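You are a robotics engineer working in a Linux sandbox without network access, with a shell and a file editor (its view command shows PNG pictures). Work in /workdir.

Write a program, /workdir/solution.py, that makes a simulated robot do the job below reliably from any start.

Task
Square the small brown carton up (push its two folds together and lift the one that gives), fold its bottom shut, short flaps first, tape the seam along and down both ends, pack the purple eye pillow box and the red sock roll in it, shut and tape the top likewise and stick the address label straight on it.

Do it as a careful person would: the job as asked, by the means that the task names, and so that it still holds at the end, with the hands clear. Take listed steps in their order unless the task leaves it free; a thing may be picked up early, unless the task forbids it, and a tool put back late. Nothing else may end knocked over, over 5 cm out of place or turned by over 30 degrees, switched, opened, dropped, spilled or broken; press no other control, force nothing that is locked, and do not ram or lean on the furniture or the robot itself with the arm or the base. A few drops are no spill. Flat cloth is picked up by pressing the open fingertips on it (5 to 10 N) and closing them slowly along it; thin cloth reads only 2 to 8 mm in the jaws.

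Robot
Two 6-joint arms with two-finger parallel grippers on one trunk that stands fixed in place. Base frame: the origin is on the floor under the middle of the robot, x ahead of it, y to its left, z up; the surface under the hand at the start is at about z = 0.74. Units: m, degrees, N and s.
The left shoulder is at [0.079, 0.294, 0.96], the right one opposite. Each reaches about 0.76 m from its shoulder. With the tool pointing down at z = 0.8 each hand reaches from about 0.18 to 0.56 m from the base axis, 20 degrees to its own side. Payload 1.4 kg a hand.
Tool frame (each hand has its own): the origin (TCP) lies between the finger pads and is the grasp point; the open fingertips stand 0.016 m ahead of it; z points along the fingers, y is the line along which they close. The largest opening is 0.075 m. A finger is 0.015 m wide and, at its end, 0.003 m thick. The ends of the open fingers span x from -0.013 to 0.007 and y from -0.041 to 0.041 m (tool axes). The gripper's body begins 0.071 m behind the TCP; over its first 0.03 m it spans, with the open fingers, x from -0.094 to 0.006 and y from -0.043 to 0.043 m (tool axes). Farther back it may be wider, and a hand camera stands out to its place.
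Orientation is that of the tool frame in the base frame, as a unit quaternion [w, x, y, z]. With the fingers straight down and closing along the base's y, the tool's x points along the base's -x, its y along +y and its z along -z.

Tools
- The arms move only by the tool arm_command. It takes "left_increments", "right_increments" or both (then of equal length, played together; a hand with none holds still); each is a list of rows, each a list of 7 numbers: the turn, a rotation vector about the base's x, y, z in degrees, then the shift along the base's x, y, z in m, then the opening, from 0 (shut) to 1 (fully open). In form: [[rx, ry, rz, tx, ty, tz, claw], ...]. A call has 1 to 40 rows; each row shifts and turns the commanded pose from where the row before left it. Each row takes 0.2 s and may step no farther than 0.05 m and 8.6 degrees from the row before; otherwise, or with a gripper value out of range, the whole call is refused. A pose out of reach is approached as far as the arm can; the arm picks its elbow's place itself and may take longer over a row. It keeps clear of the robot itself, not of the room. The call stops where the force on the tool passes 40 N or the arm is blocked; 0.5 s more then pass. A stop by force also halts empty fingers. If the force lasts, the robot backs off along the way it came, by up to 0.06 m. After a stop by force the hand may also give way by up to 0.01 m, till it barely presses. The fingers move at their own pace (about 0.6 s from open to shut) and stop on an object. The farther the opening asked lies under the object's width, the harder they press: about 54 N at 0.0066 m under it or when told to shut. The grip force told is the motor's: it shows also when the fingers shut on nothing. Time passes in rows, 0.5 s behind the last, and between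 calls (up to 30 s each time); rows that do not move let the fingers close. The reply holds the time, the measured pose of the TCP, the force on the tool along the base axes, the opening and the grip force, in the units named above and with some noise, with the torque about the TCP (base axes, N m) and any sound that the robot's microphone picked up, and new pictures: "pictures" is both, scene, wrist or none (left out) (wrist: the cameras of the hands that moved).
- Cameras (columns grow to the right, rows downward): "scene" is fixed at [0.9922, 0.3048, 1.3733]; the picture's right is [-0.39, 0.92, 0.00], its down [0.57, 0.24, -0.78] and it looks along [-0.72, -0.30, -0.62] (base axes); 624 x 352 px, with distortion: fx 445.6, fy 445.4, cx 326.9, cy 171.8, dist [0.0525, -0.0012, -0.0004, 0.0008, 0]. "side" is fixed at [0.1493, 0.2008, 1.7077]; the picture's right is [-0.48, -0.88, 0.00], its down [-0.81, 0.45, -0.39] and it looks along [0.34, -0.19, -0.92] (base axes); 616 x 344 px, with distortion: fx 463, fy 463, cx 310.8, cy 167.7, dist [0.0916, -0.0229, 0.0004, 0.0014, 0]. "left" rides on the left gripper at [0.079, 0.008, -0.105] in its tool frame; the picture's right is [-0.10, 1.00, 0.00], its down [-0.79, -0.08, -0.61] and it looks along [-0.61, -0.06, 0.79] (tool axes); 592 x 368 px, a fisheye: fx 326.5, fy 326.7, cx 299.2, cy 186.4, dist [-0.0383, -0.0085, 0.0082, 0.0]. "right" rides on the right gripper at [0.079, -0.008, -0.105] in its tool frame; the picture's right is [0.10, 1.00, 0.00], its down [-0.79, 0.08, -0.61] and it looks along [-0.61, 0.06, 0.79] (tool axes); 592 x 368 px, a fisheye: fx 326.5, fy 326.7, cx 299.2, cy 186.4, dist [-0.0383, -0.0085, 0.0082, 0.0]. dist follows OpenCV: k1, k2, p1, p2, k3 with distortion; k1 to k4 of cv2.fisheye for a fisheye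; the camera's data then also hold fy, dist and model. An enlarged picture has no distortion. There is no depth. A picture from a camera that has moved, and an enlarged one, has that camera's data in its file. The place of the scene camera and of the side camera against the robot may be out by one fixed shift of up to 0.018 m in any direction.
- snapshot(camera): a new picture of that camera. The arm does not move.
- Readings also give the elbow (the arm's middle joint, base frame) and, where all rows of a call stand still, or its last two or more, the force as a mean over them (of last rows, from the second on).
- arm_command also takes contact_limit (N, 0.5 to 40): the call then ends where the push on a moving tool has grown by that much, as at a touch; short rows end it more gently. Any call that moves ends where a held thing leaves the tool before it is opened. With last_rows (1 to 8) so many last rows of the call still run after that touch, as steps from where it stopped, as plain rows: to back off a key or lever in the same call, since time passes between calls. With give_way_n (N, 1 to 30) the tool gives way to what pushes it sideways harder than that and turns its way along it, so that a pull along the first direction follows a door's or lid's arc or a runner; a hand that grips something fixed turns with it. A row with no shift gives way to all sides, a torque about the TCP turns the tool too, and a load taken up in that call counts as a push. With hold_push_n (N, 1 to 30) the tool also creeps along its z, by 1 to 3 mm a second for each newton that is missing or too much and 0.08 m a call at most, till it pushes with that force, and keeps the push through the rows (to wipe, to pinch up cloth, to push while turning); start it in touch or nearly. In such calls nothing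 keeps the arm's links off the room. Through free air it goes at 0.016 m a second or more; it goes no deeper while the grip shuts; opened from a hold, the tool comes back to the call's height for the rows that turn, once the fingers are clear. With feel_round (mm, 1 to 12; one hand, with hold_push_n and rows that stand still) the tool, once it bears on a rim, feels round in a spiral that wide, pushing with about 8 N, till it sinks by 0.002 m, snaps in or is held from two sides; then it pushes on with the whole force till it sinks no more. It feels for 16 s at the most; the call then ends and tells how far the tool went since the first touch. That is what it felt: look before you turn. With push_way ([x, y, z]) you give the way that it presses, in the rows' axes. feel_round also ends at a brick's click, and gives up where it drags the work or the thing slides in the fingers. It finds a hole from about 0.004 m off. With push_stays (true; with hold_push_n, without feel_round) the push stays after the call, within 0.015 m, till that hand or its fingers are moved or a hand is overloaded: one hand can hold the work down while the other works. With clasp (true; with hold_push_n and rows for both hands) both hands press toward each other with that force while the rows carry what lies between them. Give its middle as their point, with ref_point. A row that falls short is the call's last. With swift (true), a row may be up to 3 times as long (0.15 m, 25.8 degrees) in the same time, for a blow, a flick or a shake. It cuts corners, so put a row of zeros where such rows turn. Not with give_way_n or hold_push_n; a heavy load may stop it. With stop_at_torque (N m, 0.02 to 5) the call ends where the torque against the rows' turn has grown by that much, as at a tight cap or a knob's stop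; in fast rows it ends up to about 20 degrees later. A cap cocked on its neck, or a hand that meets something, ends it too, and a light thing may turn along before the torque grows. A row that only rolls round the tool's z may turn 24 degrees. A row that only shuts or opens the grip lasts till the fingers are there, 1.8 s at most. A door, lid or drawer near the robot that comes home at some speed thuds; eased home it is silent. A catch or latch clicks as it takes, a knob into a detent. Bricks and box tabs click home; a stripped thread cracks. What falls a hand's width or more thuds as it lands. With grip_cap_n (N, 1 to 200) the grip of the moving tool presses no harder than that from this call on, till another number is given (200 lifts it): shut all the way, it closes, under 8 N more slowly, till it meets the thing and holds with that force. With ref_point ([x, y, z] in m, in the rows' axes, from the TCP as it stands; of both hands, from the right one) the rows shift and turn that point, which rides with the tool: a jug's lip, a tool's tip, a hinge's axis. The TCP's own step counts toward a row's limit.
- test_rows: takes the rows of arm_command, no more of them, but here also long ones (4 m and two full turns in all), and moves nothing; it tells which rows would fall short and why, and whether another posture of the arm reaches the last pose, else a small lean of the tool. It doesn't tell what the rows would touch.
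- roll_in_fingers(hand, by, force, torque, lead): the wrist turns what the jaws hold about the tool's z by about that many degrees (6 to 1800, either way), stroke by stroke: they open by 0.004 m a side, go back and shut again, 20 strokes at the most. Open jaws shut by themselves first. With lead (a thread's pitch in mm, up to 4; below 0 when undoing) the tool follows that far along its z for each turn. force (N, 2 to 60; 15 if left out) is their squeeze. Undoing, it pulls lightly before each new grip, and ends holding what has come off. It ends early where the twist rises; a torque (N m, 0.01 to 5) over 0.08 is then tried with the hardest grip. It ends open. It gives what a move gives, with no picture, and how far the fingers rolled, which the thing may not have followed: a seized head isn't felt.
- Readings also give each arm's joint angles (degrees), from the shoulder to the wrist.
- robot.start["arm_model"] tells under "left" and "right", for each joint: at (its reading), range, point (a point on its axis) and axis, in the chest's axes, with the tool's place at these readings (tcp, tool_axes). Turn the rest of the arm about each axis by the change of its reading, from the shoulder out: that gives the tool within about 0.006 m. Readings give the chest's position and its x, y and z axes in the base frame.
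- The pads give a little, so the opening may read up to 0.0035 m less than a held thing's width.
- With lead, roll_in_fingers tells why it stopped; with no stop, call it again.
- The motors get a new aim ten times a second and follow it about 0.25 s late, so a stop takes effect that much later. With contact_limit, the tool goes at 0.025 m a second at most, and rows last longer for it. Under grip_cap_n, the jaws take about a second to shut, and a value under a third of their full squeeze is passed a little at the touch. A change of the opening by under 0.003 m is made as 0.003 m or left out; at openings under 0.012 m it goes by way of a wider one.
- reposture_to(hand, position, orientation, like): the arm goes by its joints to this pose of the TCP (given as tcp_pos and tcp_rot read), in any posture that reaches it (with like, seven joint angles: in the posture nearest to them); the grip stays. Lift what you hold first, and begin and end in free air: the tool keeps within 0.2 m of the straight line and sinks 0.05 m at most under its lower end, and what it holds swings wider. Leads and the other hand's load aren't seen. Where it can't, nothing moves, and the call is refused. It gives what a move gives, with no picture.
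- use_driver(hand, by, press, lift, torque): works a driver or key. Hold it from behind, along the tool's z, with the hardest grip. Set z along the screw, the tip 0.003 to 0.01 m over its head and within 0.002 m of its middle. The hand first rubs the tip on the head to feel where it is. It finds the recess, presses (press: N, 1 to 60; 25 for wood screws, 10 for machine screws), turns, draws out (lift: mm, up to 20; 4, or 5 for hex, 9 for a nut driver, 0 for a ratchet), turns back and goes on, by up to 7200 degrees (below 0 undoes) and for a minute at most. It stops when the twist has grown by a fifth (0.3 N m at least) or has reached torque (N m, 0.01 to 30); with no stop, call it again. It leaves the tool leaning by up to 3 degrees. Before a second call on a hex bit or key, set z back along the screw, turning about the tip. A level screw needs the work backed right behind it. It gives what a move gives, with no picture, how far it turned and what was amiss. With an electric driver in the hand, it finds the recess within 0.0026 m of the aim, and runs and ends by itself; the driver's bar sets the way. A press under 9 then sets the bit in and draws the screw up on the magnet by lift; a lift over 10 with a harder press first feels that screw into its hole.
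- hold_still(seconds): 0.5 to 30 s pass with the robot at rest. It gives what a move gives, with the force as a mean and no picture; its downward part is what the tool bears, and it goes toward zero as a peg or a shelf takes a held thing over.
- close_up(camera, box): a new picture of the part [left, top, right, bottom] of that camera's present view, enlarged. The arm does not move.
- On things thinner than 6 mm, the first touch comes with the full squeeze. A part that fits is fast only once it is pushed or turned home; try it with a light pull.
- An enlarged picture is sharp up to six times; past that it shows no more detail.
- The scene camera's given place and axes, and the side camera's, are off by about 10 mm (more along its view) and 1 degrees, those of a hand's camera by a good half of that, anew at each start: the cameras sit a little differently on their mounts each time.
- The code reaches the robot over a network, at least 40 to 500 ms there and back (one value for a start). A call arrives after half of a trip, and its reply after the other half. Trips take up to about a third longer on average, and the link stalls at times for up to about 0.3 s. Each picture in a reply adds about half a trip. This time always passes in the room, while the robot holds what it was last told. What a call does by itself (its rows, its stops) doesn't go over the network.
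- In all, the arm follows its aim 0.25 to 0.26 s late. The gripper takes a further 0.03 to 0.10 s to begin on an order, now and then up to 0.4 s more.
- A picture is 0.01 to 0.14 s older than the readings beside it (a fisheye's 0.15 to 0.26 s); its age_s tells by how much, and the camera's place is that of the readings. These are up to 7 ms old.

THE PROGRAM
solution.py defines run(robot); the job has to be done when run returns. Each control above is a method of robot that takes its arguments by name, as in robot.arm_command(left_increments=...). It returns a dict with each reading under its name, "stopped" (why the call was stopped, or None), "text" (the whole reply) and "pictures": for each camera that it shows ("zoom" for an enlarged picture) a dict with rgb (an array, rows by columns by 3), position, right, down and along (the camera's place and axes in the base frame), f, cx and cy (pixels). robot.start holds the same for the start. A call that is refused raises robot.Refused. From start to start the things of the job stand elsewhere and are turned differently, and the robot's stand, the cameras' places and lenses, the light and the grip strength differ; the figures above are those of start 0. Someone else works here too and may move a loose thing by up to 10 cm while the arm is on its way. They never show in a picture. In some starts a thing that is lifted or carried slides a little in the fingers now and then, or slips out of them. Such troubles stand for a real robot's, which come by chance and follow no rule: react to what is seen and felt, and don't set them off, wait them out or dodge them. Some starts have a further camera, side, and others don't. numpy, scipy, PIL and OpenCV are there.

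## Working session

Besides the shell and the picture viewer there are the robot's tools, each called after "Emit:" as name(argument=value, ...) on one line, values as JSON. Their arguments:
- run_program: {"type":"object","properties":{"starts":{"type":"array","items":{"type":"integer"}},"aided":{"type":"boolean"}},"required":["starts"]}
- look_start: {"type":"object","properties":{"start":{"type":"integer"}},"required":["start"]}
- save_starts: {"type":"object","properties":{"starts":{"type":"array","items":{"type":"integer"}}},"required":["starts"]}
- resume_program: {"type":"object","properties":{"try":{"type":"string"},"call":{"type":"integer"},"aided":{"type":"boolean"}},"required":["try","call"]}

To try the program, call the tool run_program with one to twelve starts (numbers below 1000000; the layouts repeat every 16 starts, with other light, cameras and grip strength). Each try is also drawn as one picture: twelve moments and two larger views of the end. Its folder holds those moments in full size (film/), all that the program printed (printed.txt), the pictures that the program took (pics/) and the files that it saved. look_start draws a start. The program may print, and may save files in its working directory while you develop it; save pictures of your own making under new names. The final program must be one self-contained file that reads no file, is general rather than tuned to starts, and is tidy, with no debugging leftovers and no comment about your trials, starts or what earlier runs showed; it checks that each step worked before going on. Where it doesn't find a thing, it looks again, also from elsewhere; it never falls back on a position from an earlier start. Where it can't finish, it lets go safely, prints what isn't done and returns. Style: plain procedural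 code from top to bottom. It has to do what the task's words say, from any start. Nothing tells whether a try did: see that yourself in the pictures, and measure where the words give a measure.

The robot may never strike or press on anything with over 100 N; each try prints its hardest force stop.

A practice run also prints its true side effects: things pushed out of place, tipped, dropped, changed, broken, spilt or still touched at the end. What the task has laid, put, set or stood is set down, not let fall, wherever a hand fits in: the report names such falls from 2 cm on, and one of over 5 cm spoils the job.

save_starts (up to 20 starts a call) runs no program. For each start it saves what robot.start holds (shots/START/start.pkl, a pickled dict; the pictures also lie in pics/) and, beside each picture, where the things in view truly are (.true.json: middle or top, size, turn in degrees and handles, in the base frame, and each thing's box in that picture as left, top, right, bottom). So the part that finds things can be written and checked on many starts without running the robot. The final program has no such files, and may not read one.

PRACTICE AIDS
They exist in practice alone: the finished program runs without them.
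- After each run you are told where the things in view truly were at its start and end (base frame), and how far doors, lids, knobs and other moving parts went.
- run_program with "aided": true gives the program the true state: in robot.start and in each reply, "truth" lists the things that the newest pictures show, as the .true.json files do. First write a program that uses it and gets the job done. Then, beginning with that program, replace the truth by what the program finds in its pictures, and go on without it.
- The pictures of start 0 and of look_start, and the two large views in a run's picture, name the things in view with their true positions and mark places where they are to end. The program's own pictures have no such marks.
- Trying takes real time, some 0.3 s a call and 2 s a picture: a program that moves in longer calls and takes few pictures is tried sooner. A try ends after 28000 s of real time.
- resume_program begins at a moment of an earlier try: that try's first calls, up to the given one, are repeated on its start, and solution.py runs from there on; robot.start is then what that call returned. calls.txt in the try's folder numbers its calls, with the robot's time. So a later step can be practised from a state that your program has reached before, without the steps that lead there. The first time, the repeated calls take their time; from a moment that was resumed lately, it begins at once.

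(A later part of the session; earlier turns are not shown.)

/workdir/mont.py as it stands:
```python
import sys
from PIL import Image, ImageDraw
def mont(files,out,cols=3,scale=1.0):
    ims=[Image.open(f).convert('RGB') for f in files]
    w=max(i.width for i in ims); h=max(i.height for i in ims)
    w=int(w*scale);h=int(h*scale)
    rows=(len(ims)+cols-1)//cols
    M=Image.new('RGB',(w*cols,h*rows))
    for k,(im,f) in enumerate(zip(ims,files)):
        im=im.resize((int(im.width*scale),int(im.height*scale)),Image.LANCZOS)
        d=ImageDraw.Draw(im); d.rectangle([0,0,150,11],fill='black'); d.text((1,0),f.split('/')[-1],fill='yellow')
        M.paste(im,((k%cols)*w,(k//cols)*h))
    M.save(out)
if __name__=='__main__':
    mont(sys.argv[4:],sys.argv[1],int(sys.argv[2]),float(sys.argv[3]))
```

View /workdir/runs/114_start88/z_f2.png

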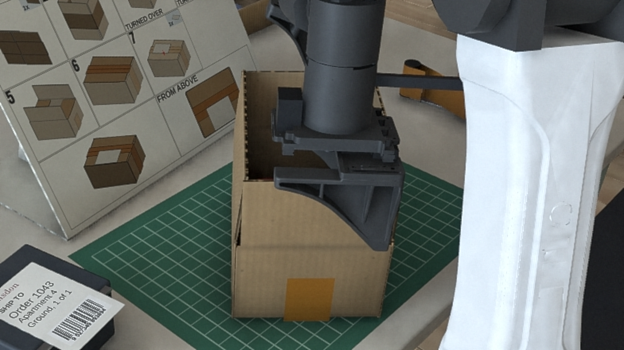

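```bash
cd /workdir; grep -n "^def carton_slabs" -A24 dev/d_fit.py; grep -E "see t|tape seen|== " runs/110_start88/log.txt | sed -n '8,60p' | cut -c1-170
```

```text
8:def carton_slabs(T, skew, flaps):
9-    """The carton's panels as (pose, half size): four walls, four bottom flaps, four top flaps.
10-
11-    Its frame has x along the length, y from the front wall to the back wall and z from bottom to top.
12-    Walls and flaps go front, left, back, right; a flap is open at 0 degrees and shut at 90.
13-    """
14-    lean = vec(-math.cos(math.radians(skew)), math.sin(math.radians(skew)), 0) * WIDTH
15-    a, b = vec(-LENGTH / 2, -WIDTH / 2, 0), vec(LENGTH / 2, -WIDTH / 2, 0)
16-    corners = [a, b, b + lean, a + lean]
17-    walls, ends = [], [[], []]
18-    for k in range(4):
19-        p, q = corners[k], corners[(k + 1) % 4]
20-        along, size = unit(q - p), np.linalg.norm(q - p)
21-        inward = vec(-along[1], along[0], 0)
22-        middle = (p + q) / 2 - inward * BOARD / 2
23-        high = HEIGHT / 2 - BOARD * (k % 2)
24-        walls.append((T @ pose(np.column_stack([along, inward, EZ]), middle), vec(size / 2, BOARD / 2, high)))
25-        for end, up in enumerate((-EZ, EZ)):
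26-            angle = math.radians(flaps[4 * end + k])
27-            out = up * math.cos(angle) + inward * math.sin(angle)
28-            R = np.column_stack([along, np.cross(out, along), out])
29-            ends[end].append((T @ pose(R, middle + up * high + out * FLAP / 2),
30-                              vec(size / 2 - (0.005 if k % 2 else 0.001), BOARD / 2, FLAP / 2)))
31-    return walls + ends[0] + ends[1]
32-
== stood t 315 real 208 call 187
6 see t 318 mid [ 0.421 -0.103  0.867] hd 42.4 sk 70.7 sh 0.49 [ 0 -6 -3 -6] | off [  5 -11   0] 1.0 sk 82 [1 0 1 0]
7 see t 324 mid [ 0.419 -0.091  0.867] hd 43.6 sk 83.2 sh 0.51 [-3 -6  3  6] | off [4 1 0] 0.2 sk 82 [1 0 1 0]
8 see t 368 mid [ 0.415 -0.091  0.867] hd 43.3 sk 88.3 sh 0.72 [-3 96  3 96] | off [1 2 0] 0.3 sk 87 [ 1 96  1 97]
9 see t 418 mid [ 0.395 -0.12   0.867] hd 46.7 sk 88.8 sh 0.40 [18 90  3 90] | off [ 6 -1  0] 2.4 sk 87 [51 90  2 90]
10 see t 421 mid [ 0.389 -0.122  0.867] hd 45.0 sk 87.3 sh 0.57 [54 90  0 90] | off [ 0 -4  0] 0.7 sk 87 [51 90  2 90]
== trouble1 272
11 see t 439 mid [ 0.387 -0.115  0.867] hd 43.8 sk 89.1 sh 0.67 [54 93  3 93] | off [-1  3  0] 0.6 sk 87 [51 90  2 90]
12 see t 486 mid [ 0.363 -0.142  0.867] hd 45.1 sk 86.7 sh 0.57 [60 90  6 90] | off [1 1 1] 1.3 sk 87 [53 90  1 90]
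== trouble2 319
13 see t 505 mid [ 0.36  -0.139  0.867] hd 42.4 sk 89.8 sh 0.67 [57 93  3 93] | off [-3  5  1] 1.4 sk 87 [53 90  1 90]
14 see t 540 mid [ 0.433 -0.132  0.867] hd 46.8 sk 88.1 sh 0.61 [57 93  3 93] | off [0 2 1] 0.7 sk 88 [52 89  1 90]
15 see t 589 mid [ 0.435 -0.136  0.867] hd 44.0 sk 88.5 sh 0.51 [60 90 42 90] | off [3 3 1] 0.8 sk 88 [53 89 37 90]
== shut1 t 589 real 101 call 384
16 see t 591 mid [ 0.435 -0.141  0.867] hd 44.6 sk 87.4 sh 0.63 [54 90 39 90] | off [ 4 -2  1] 0.3 sk 88 [53 89 37 90]
17 see t 731 mid [ 0.422 -0.139  0.867] hd 44.8 sk 90.0 sh 0.69 [90 90 90 90] | off [-4  5  1] 0.5 sk 88 [90 90 90 90]
  tape seen ['1.00/1.00', '1.00/1.00', '1.00/1.00', '1.00/1.00', '1.00/1.00', '0.42/1.00'] 0.11317906 0.032381743
== trouble3 485
18 see t 753 mid [ 0.423 -0.141  0.867] hd 45.4 sk 87.7 sh 0.56 [66 90 93 90] | off [-4  3  1] 0.4 sk 88 [90 90 90 90]
19 see t 894 mid [ 0.423 -0.141  0.867] hd 44.9 sk 90.0 sh 0.65 [90 90 90 90] | off [-5  5  1] 0.7 sk 88 [90 90 90 90]
  tape seen ['1.00/1.00', '1.00/1.00', '1.00/1.00', '1.00/1.00', '1.00/1.00', '0.70/1.00'] 0.06964472 0.53978944
== tape1 t 898 real 229 call 589
20 see t 938 mid [ 0.43  -0.036  0.867] hd 3.3 sk 90.0 sh 0.53 [90 90 90 90] | off [-1 -4  1] 1.3 sk 88 [90 90 90 90]
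21 see t 980 mid [ 0.465 -0.039  0.819] hd 4.9 sk 90.0 sh 0.77 [0 0 0 0] | off [-6 -3  0] 0.6 sk 88 [8 1 1 0]
22 see t 1008 mid [0.42  0.011 0.792] hd 41.4 sk 90.0 sh 0.61 [0 0 0 0] | off [-1  0  0] 0.8 sk 88 [6 1 1 0]
== turned t 1008 real 130 call 645
23 see t 1011 mid [0.422 0.008 0.792] hd 41.7 sk 90.0 sh 0.59 [0 0 0 0] | off [ 1 -3  0] 0.5 sk 88 [6 1 1 0]
== box t 1056 real 62 call 676
24 see t 1062 mid [0.42  0.011 0.792] hd 40.5 sk 90.0 sh 0.60 [0 0 0 0] | off [-2  1  0] 1.4 sk 88 [ 6  1  1 -1]
== sock t 1107 real 56 call 707
25 see t 1113 mid [0.419 0.011 0.792] hd 40.0 sk 90.0 sh 0.52 [ 3 -3  0 -3] | off [-3  2  0] 1.9 sk 88 [ 6  1  1 -1]
== trouble4 723
```

```bash
cd /workdir; for s in 88 93 91 90 94; do echo "## $s"; grep -E "^tape |heard|tape seen|roller|slid gun" runs/110_start$s/log.txt | cut -c1-200; done; ls runs/110_start93/pics | tail -60 | tr '\n' ' '
```

```text
## 88
tape 0.68 -34 58 [0.78 0.96 1.04 0.71]
  slid gun [0. 0. 1.] 0.0218
[ 0.124 -0.056 58.    -4.     0.   ] roller [128.  -2. -55.] g 58 F [ 7. -2. -4.] C [ 4.  8. -1.] [90. 90. 90. 90.] slip [ 3. -9.  5.]
  ! 468 695.1 heard: snap
heard ['rip', 'rip', 'rip', 'rip', 'rip', 'rip', 'rip', 'rip', 'rip', 'rip', 'rip', 'rip', 'rip', 'snap'] (0.124, np.float64(-0.056), 40)
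  tape seen ['1.00/1.00', '1.00/1.00', '1.00/1.00', '1.00/1.00', '1.00/1.00', '0.42/1.00'] 0.11317906 0.032381743
tape 0.72 -34 52 [0.74 0.96 0.93 0.78]
  slid gun [0. 0. 0.] 0.0218
  ! 550 825.9 heard: rip, rip
[ 0.124 -0.056 52.    -4.     0.   ] roller [119.  -2. -54.] g 52 F [4. 0. 1.] C [-6. -0. -1.] [90. 90. 90. 90.] slip [ 1. -7.  3.]
  ! 572 856.4 heard: snap
heard ['rip', 'rip', 'rip', 'rip', 'rip', 'rip', 'rip', 'rip', 'rip', 'rip', 'rip', 'rip', 'rip', 'rip', 'rip', 'rip', 'snap'] (0.124, np.float64(-0.056), 40)
  tape seen ['1.00/1.00', '1.00/1.00', '1.00/1.00', '1.00/1.00', '1.00/1.00', '0.70/1.00'] 0.06964472 0.53978944
## 93
tape 0.72 -26 52 [0.91 0.96 1.03 0.78]
  slid gun [-0.5  0.   2.5] 0.0218
[ 0.124 -0.056 52.    -4.     0.   ] roller [126.  -2. -56.] g 52 F [ 4.  2. -2.] C [-0.  6. -1.] [90. 90. 90. 90.] slip [-1. -9.  1.]
  ! 432 728.0 heard: snap
heard ['rip', 'rip', 'rip', 'rip', 'rip', 'rip', 'rip', 'rip', 'rip', 'rip', 'rip', 'rip', 'snap'] (0.124, np.float64(-0.056), 40)
  tape seen ['1.00/1.00', '1.00/1.00', '1.00/1.00', '1.00/1.00', '1.00/1.00', '0.96/1.00'] 0.109687954 0.01430706
tape 0.71 -26 52 [0.88 0.96 0.77 0.79]
  slid gun [-0.5  0.   0.5] 0.0218
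[ 0.124 -0.056 52.    -4.     0.   ] roller [121.  -1. -56.] g 52 F [ 3.  3. -2.] C [-8. -3. -1.] [90. 90. 90. 90.] slip [ 1. -5.  2.]
  ! 535 901.9 heard: snap
heard ['rip', 'rip', 'rip', 'rip', 'rip', 'rip', 'rip', 'rip', 'rip', 'rip', 'rip', 'rip', 'rip', 'rip', 'rip', 'rip', 'rip', 'snap'] (0.124, np.float64(-0.056), 40)
  tape seen ['1.00/1.00', '1.00/1.00', '1.00/1.00', '1.00/1.00', '1.00/1.00', '0.99/1.00'] 0.1219173 0.4068345
## 91
tape 0.72 -26 52 [0.89 0.96 1.03 0.78]
  slid gun [-1.   0.  -4.5] 0.0217
[ 0.124 -0.056 52.    -4.     0.   ] roller [126.  -1. -56.] g 52 F [6. 0. 2.] C [-2.  7. -1.] [90. 90. 90. 90.] slip [-2.  5.  1.]
  ! 439 693.4 heard: snap
heard ['rip', 'rip', 'rip', 'rip', 'rip', 'rip', 'rip', 'rip', 'rip', 'rip', 'rip', 'rip', 'rip', 'rip', 'rip', 'rip', 'snap'] (0.124, np.float64(-0.056), 40)
  tape seen ['1.00/1.00', '1.00/1.00', '1.00/1.00', '1.00/1.00', '1.00/1.00', '0.91/1.00'] 0.049367122 0.32997218
## 90
tape 0.68 -42 52 [0.8  0.96 0.89 0.74]
  slid gun [0. 0. 0.] 0.0219
[ 0.124 -0.056 52.    -4.     0.   ] roller [126.  -1. -57.] g 52 F [ 4. -1.  1.] C [ 5.  1. -0.] [90. 90. 90. 90.] slip [ 4. -1.  3.]
  ! 581 848.0 heard: snap
heard ['rip', 'rip', 'rip', 'rip', 'rip', 'rip', 'rip', 'rip', 'rip', 'rip', 'rip', 'rip', 'rip', 'rip', 'rip', 'rip', 'rip', 'snap'] (0.124, np.float64(-0.056), 40)
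  tape seen ['1.00/1.00', '1.00/1.00', '1.00/1.00', '0.45/1.00', '1.00/1.00', '-0.60/1.00'] 0.13103689 0.4205725
tape 0.65 -50 52 [0.72 1.   1.03 0.71]
  slid gun [-0.5  0.  -1. ] 0.0219
[ 0.124 -0.046 52.    -4.     0.   ] roller [124.  -1. -44.] g 52 F [ 3.  1. -1.] C [ 6. -1. -0.] [90. 90. 90. 90.] slip [ 6. -4.  4.]
  ! 899 1342.7 heard: snap
heard ['rip', 'rip', 'rip', 'rip', 'rip', 'rip', 'rip', 'rip', 'rip', 'rip', 'rip', 'rip', 'rip', 'rip', 'rip', 'rip', 'snap'] (0.124, np.float64(-0.046), 40)
  tape seen ['1.00/1.00', '1.00/1.00', '1.00/1.00', '1.00/1.00', '1.00/1.00', '0.91/1.00'] 0.14727663 0.52898407
## 94
tape 0.66 -50 52 [0.69 0.97 0.8  0.72]
  slid gun [-0.5  0.  -1. ] 0.0219
[ 0.124 -0.056 52.    -4.     0.   ] roller [124.  -1. -56.] g 52 F [ 5. -1.  0.] C [ 0.  2. -0.] [90. 93. 90. 91.] slip [2. 0. 4.]
  ! 318 623.7 heard: snap
heard ['rip', 'rip', 'rip', 'rip', 'rip', 'rip', 'rip', 'rip', 'rip', 'rip', 'rip', 'rip', 'rip', 'rip', 'rip', 'rip', 'snap'] (0.124, np.float64(-0.056), 40)
  tape seen ['1.00/1.00', '1.00/1.00', '1.00/1.00', '0.78/1.00', '1.00/1.00', '-0.58/1.00'] 0.11255892 0.4364206
tape 0.66 -50 52 [0.68 1.01 1.03 0.72]
  slid gun [-1.  0. -4.] 0.0219
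[ 0.124 -0.046 52.    -4.     0.   ] roller [127.  -2. -45.] g 52 F [ 6. -0. -0.] C [ 5.  1. -0.] [90. 90. 90. 90.] slip [1. 4. 1.]
  ! 645 1254.6 heard: snap
heard ['rip', 'rip', 'rip', 'rip', 'rip', 'rip', 'rip', 'rip', 'rip', 'rip', 'rip', 'rip', 'rip', 'rip', 'rip', 'rip', 'rip', 'snap'] (0.124, np.float64(-0.046), 40)
  tape seen ['1.00/1.00', '1.00/1.00', '1.00/1.00', '1.00/1.00', '1.00/1.00', '0.41/1.00'] 0.11319125 0.5069438
356_left.json 356_left.png 358_right.json 358_right.png 360_right.json 360_right.png 363_right.json 363_right.png 365_right.json 365_right.png 367_right.json 367_right.png 394_left.json 394_left.png 396_right.json 396_right.png 412_right.json 412_right.png 415_right.json 415_right.png 417_right.json 417_right.png 419_right.json 419_right.png 426_right.json 426_right.png 475_scene.json 475_scene.png 476_side.json 476_side.png 493_left.json 493_left.png 496_right.json 496_right.png 498_right.json 498_right.png 503_left.json 503_left.png 505_right.json 505_right.png 517_right.json 517_right.png 521_right.json 521_right.png 523_right.json 523_right.png 525_right.json 525_right.png 531_right.json 531_right.png 581_scene.json 581_scene.png 582_side.json 582_side.png 596_left.json 596_left.png 598_right.json 598_right.png 600_right.json 600_right.png 
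```

```bash
cd /workdir; ls runs/110_start93/pics | grep png | sed -n '60,130p' | tr '\n' ' '; echo; ls runs/110_start88/pics | grep png | tr '\n' ' ' | cut -c600-1900
```

```text
327_right.png 330_right.png 332_right.png 334_right.png 336_right.png 350_right.png 352_right.png 356_left.png 358_right.png 360_right.png 363_right.png 365_right.png 367_right.png 394_left.png 396_right.png 412_right.png 415_right.png 417_right.png 419_right.png 426_right.png 475_scene.png 476_side.png 493_left.png 496_right.png 498_right.png 503_left.png 505_right.png 517_right.png 521_right.png 523_right.png 525_right.png 531_right.png 581_scene.png 582_side.png 596_left.png 598_right.png 600_right.png 
side.png 175_left.png 178_right.png 197_scene.png 198_side.png 203_left.png 205_right.png 218_left.png 220_right.png 222_left.png 224_right.png 226_left.png 229_right.png 260_left.png 262_right.png 304_left.png 306_right.png 308_left.png 310_right.png 319_left.png 321_right.png 358_left.png 360_right.png 370_left.png 372_right.png 388_left.png 390_right.png 427_left.png 429_right.png 431_left.png 433_right.png 447_right.png 449_right.png 451_right.png 457_right.png 463_right.png 512_scene.png 513_side.png 529_left.png 532_right.png 534_right.png 538_left.png 540_right.png 556_right.png 561_right.png 563_right.png 568_right.png 572_right.png 620_scene.png 621_side.png 636_left.png 638_right.png 641_right.png 662_left.png 664_right.png 684_left.png 686_right.png 697_left.png 699_right.png 701_left.png 703_right.png 706_left.png 708_left.png 710_left.png 713_left.png 717_left.png 731_left.png 733_left.png 735_right.png 738_right.png 740_right.png 742_right.png 745_right.png 749_right.png 762_left.png 764_left.png 767_right.png 
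```

```bash
cd /workdir; python3 mont.py /tmp/m.png 2 1.0 runs/110_start93/pics/493_left.png runs/110_start93/pics/596_left.png runs/110_start88/pics/529_left.png runs/110_start88/pics/636_left.png
```

```text
(no output)
```

View /tmp/m.png

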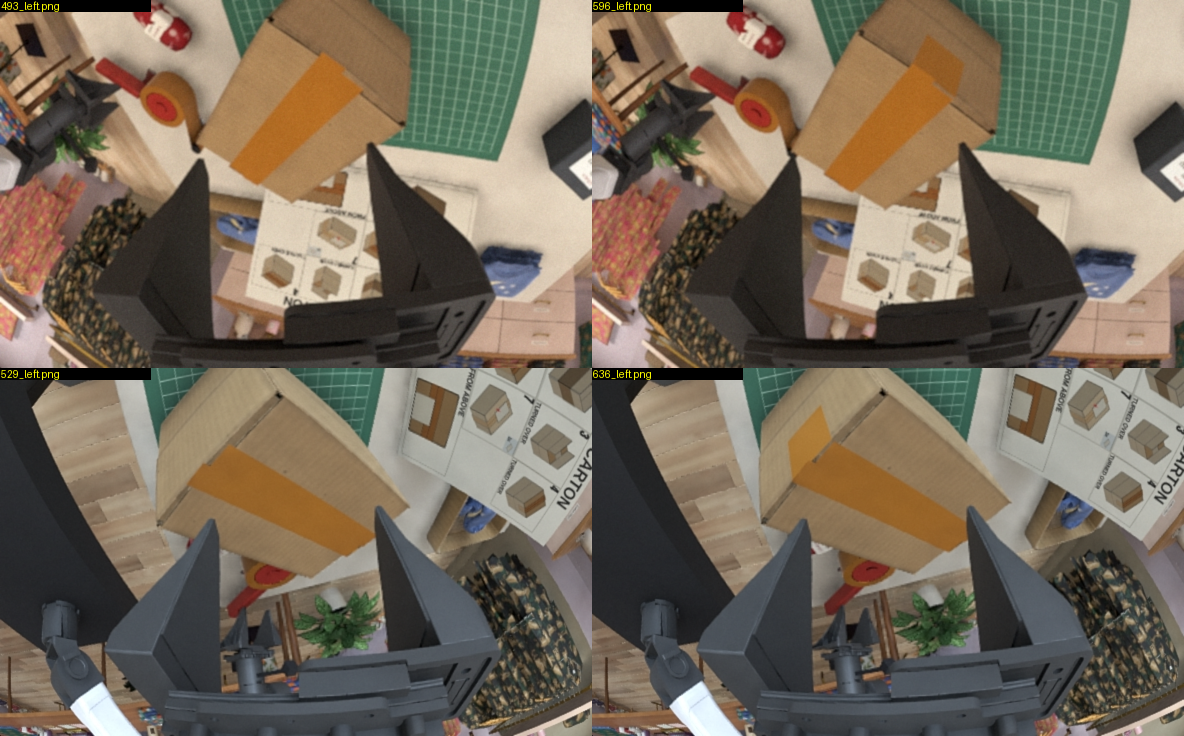

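```bash
cd /workdir; for f in runs/{093,098,101,102,103,106,107,108,109,110}_start*/log.txt; do awk -v f=$f '/^tape /{t=1} t&&/^gun \[/{g=$0} t&&/shift.*gun/{sh=$0} t&&/took gun/{k=$0} /slid gun/{s=$0} /roller/{r=$0} /^heard/{n=gsub(/rip/,"")} /tape seen/{sub(/.*off/,"",g); sub(/.*took gun [-0-9.]+ [0-9.]+/,"",k); sub(/.*slid gun/,"",s); sub(/.*roller/,"",r); sub(/\[9.*slip/,"slip",r); sub(/.*\] /,"",$0); print substr(f,6,11),"off",g,"first",k,"slid",s,r,"rips",n,$0; t=0}' $f 2>/dev/null; done | cut -c1-220
```

```text
093_start48 off  [1 3 0] 2.4 tilt 0 first  [-1.  0.  0.] slid  [-0.5  0.  -2. ] 0.0218  [123.  -2. -55.] g 52 F [ 5. -0.  0.] C [ 2. -3. -0.] slip [ 4. -1.  3.] rips 17 0.18936169 0.33801427
093_start48 off  [-3  2  0] 1.6 tilt 0 first  [-1.   0.   1.5] slid  [ 3.   0.  -5.5] 0.0218  [122.  -0. -44.] g 52 F [ 7. -0. -2.] C [ 5. -7. -0.] slip [6. 1. 4.] rips 16 0.3608268 0.49846515
093_start52 off  [1 4 0] 1.0 tilt 0 first  [ 0.5  0.  -7. ] slid  [0.5 0.  6.5] 0.0217  [122.  -1. -54.] g 52 F [ 6.  1. -1.] C [-6. -2. -0.] slip [ 2. -8.  3.] rips 17 0.1395798 0.4563022
093_start52 off  [0 3 0] 0.8 tilt 0 first  [2.5 0.  0.5] slid  [ 0.   0.  -0.5] 0.0217  [122.  -1. -44.] g 58 F [5. 1. 0.] C [-0. -7. -0.] slip [0. 1. 2.] rips 17 0.34198105 0.56648487
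093_start54 off  [-3  0  0] 0.5 tilt 0 first  [-0.5  0.   6. ] slid  [-0.5  0.  -1.5] 0.0218  [106.   0. -56.] g 52 F [ 4. -1. -0.] C [-19.   0.  -0.] slip [3. 3. 4.] rips 15 0.11102318 0.3208906
098_start65 off  [ 3 -1  0] 2.1 tilt 0 first  [-2.   0.   2.5] slid  [-0.5  0.   0. ] 0.0218  [128.  -1. -55.] g 52 F [ 4.  0. -0.] C [ 2. -1. -0.] slip [1. 2. 5.] rips 18 0.13261627 0.33986542
098_start74 off  [0 0 0] 2.4 tilt 0 first  [-3.  0.  1.] slid  [0. 0. 2.] 0.0218  [122.  -1. -56.] g 52 F [ 3.  1. -3.] C [ 1. -6. -0.] slip [ 6. -2.  5.] rips 18 0.10667844 0.5438754
098_start75 off  [-6  2  0] 1.3 tilt 0 first  [-0.5  0.   2.5] slid  [0.  0.  1.5] 0.0218  [123.  -1. -56.] g 52 F [5. 0. 0.] C [ 0. -2. -0.] slip [4. 4. 3.] rips 17 0.107304156 0.54021984
098_start76 off  [-4  7  0] 2.1 tilt 0 first  [ 1.   0.  -2.5] slid  [ 3.  0. -3.] 0.0218  [126.  -1. -55.] g 52 F [ 5.  0. -4.] C [ 2. -1. -0.] [79. 90. 90. 90.] slip [ 4. -6.  1.] rips 2 0.01174977 0.028968899
098_start76 off  [-2  1  0] 2.2 tilt 0 first  [0.  0.  1.5] slid  [0. 0. 0.] 0.0219  [118.   0. -55.] g 52 F [ 4.  0. -1.] C [-11.  -2.  -0.] slip [ 3. -2.  2.] rips 17 0.12452414 0.41875157
098_start77 off  [-1  3  0] 1.9 tilt 0 first  [-2.5  0.   0.5] slid  [-0.5  0.  -0.5] 0.0218  [124.   0. -54.] g 52 F [ 4. -1. -2.] C [ 3. -3. -0.] slip [ 3. -2.  5.] rips 18 0.14857034 0.39991844
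109_start73 off  [1 1 0] 0.3 tilt 0 first  [ 3.   0.  -2.5] slid  [ 0.   0.  -0.5] 0.0218  [129.  -2. -56.] g 52 F [ 3.  1. -0.] C [ 5. -0. -0.] slip [ 3. -5.  1.] rips 17 0.09488296 0.6029274
109_start73 off  [0 0 0] -0.1 tilt 0 first  [ 2.5 -0.  -3. ] slid  [0. 0. 0.] 0.0218  [125.  -2. -45.] g 52 F [ 6.  1. -1.] C [ 5. -0. -0.] slip [ 4. -6.  1.] rips 17 0.10485738 0.6020982
110_start88 off  [1 0 0] 1.9 tilt 0 first  [ 1.   0.  -4.5] slid  [0. 0. 1.] 0.0218  [128.  -2. -55.] g 58 F [ 7. -2. -4.] C [ 4.  8. -1.] slip [ 3. -9.  5.] rips 13 0.11317906 0.032381743
110_start88 off  [0 2 0] 0.5 tilt 0 first  [ 2.   0.  -1.5] slid  [0. 0. 0.] 0.0218  [119.  -2. -54.] g 52 F [4. 0. 1.] C [-6. -0. -1.] slip [ 1. -7.  3.] rips 16 0.06964472 0.53978944
110_start90 off  [-7  2  0] 2.1 tilt 0 first  [1.  0.  0.5] slid  [0. 0. 0.] 0.0219  [126.  -1. -57.] g 52 F [ 4. -1.  1.] C [ 5.  1. -0.] slip [ 4. -1.  3.] rips 17 0.13103689 0.4205725
110_start90 off  [-5  4  0] 1.2 tilt 0 first  [-0.5  0.   0.5] slid  [-0.5  0.  -1. ] 0.0219  [124.  -1. -44.] g 52 F [ 3.  1. -1.] C [ 6. -1. -0.] slip [ 6. -4.  4.] rips 16 0.14727663 0.52898407
110_start91 off  [0 1 0] 0.3 tilt 0 first  [4. 0. 8.] slid  [-1.   0.  -4.5] 0.0217  [126.  -1. -56.] g 52 F [6. 0. 2.] C [-2.  7. -1.] slip [-2.  5.  1.] rips 16 0.049367122 0.32997218
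110_start93 off  [-5  6  0] -1.9 tilt 0 first  [ 2.5  0.  -8. ] slid  [-0.5  0.   2.5] 0.0218  [126.  -2. -56.] g 52 F [ 4.  2. -2.] C [-0.  6. -1.] slip [-1. -9.  1.] rips 12 0.109687954 0.01430706
110_start93 off  [-5  2  0] 1.6 tilt 0 first  [ 0.5  0.  -3. ] slid  [-0.5  0.   0.5] 0.0218  [121.  -1. -56.] g 52 F [ 3.  3. -2.] C [-8. -3. -1.] slip [ 1. -5.  2.] rips 17 0.1219173 0.4068345
110_start94 off  [ 2 -1  0] -0.1 tilt 0 first  [-0.5  0.   5. ] slid  [-0.5  0.  -1. ] 0.0219  [124.  -1. -56.] g 52 F [ 5. -1.  0.] C [ 0.  2. -0.] slip [2. 0. 4.] rips 16 0.11255892 0.4364206
110_start94 off  [1 0 0] -0.1 tilt 0 first  [3.  0.  7.5] slid  [-1.  0. -4.] 0.0219  [127.  -2. -45.] g 52 F [ 6. -0. -0.] C [ 5.  1. -0.] slip [1. 4. 1.] rips 17 0.11319125 0.5069438
```

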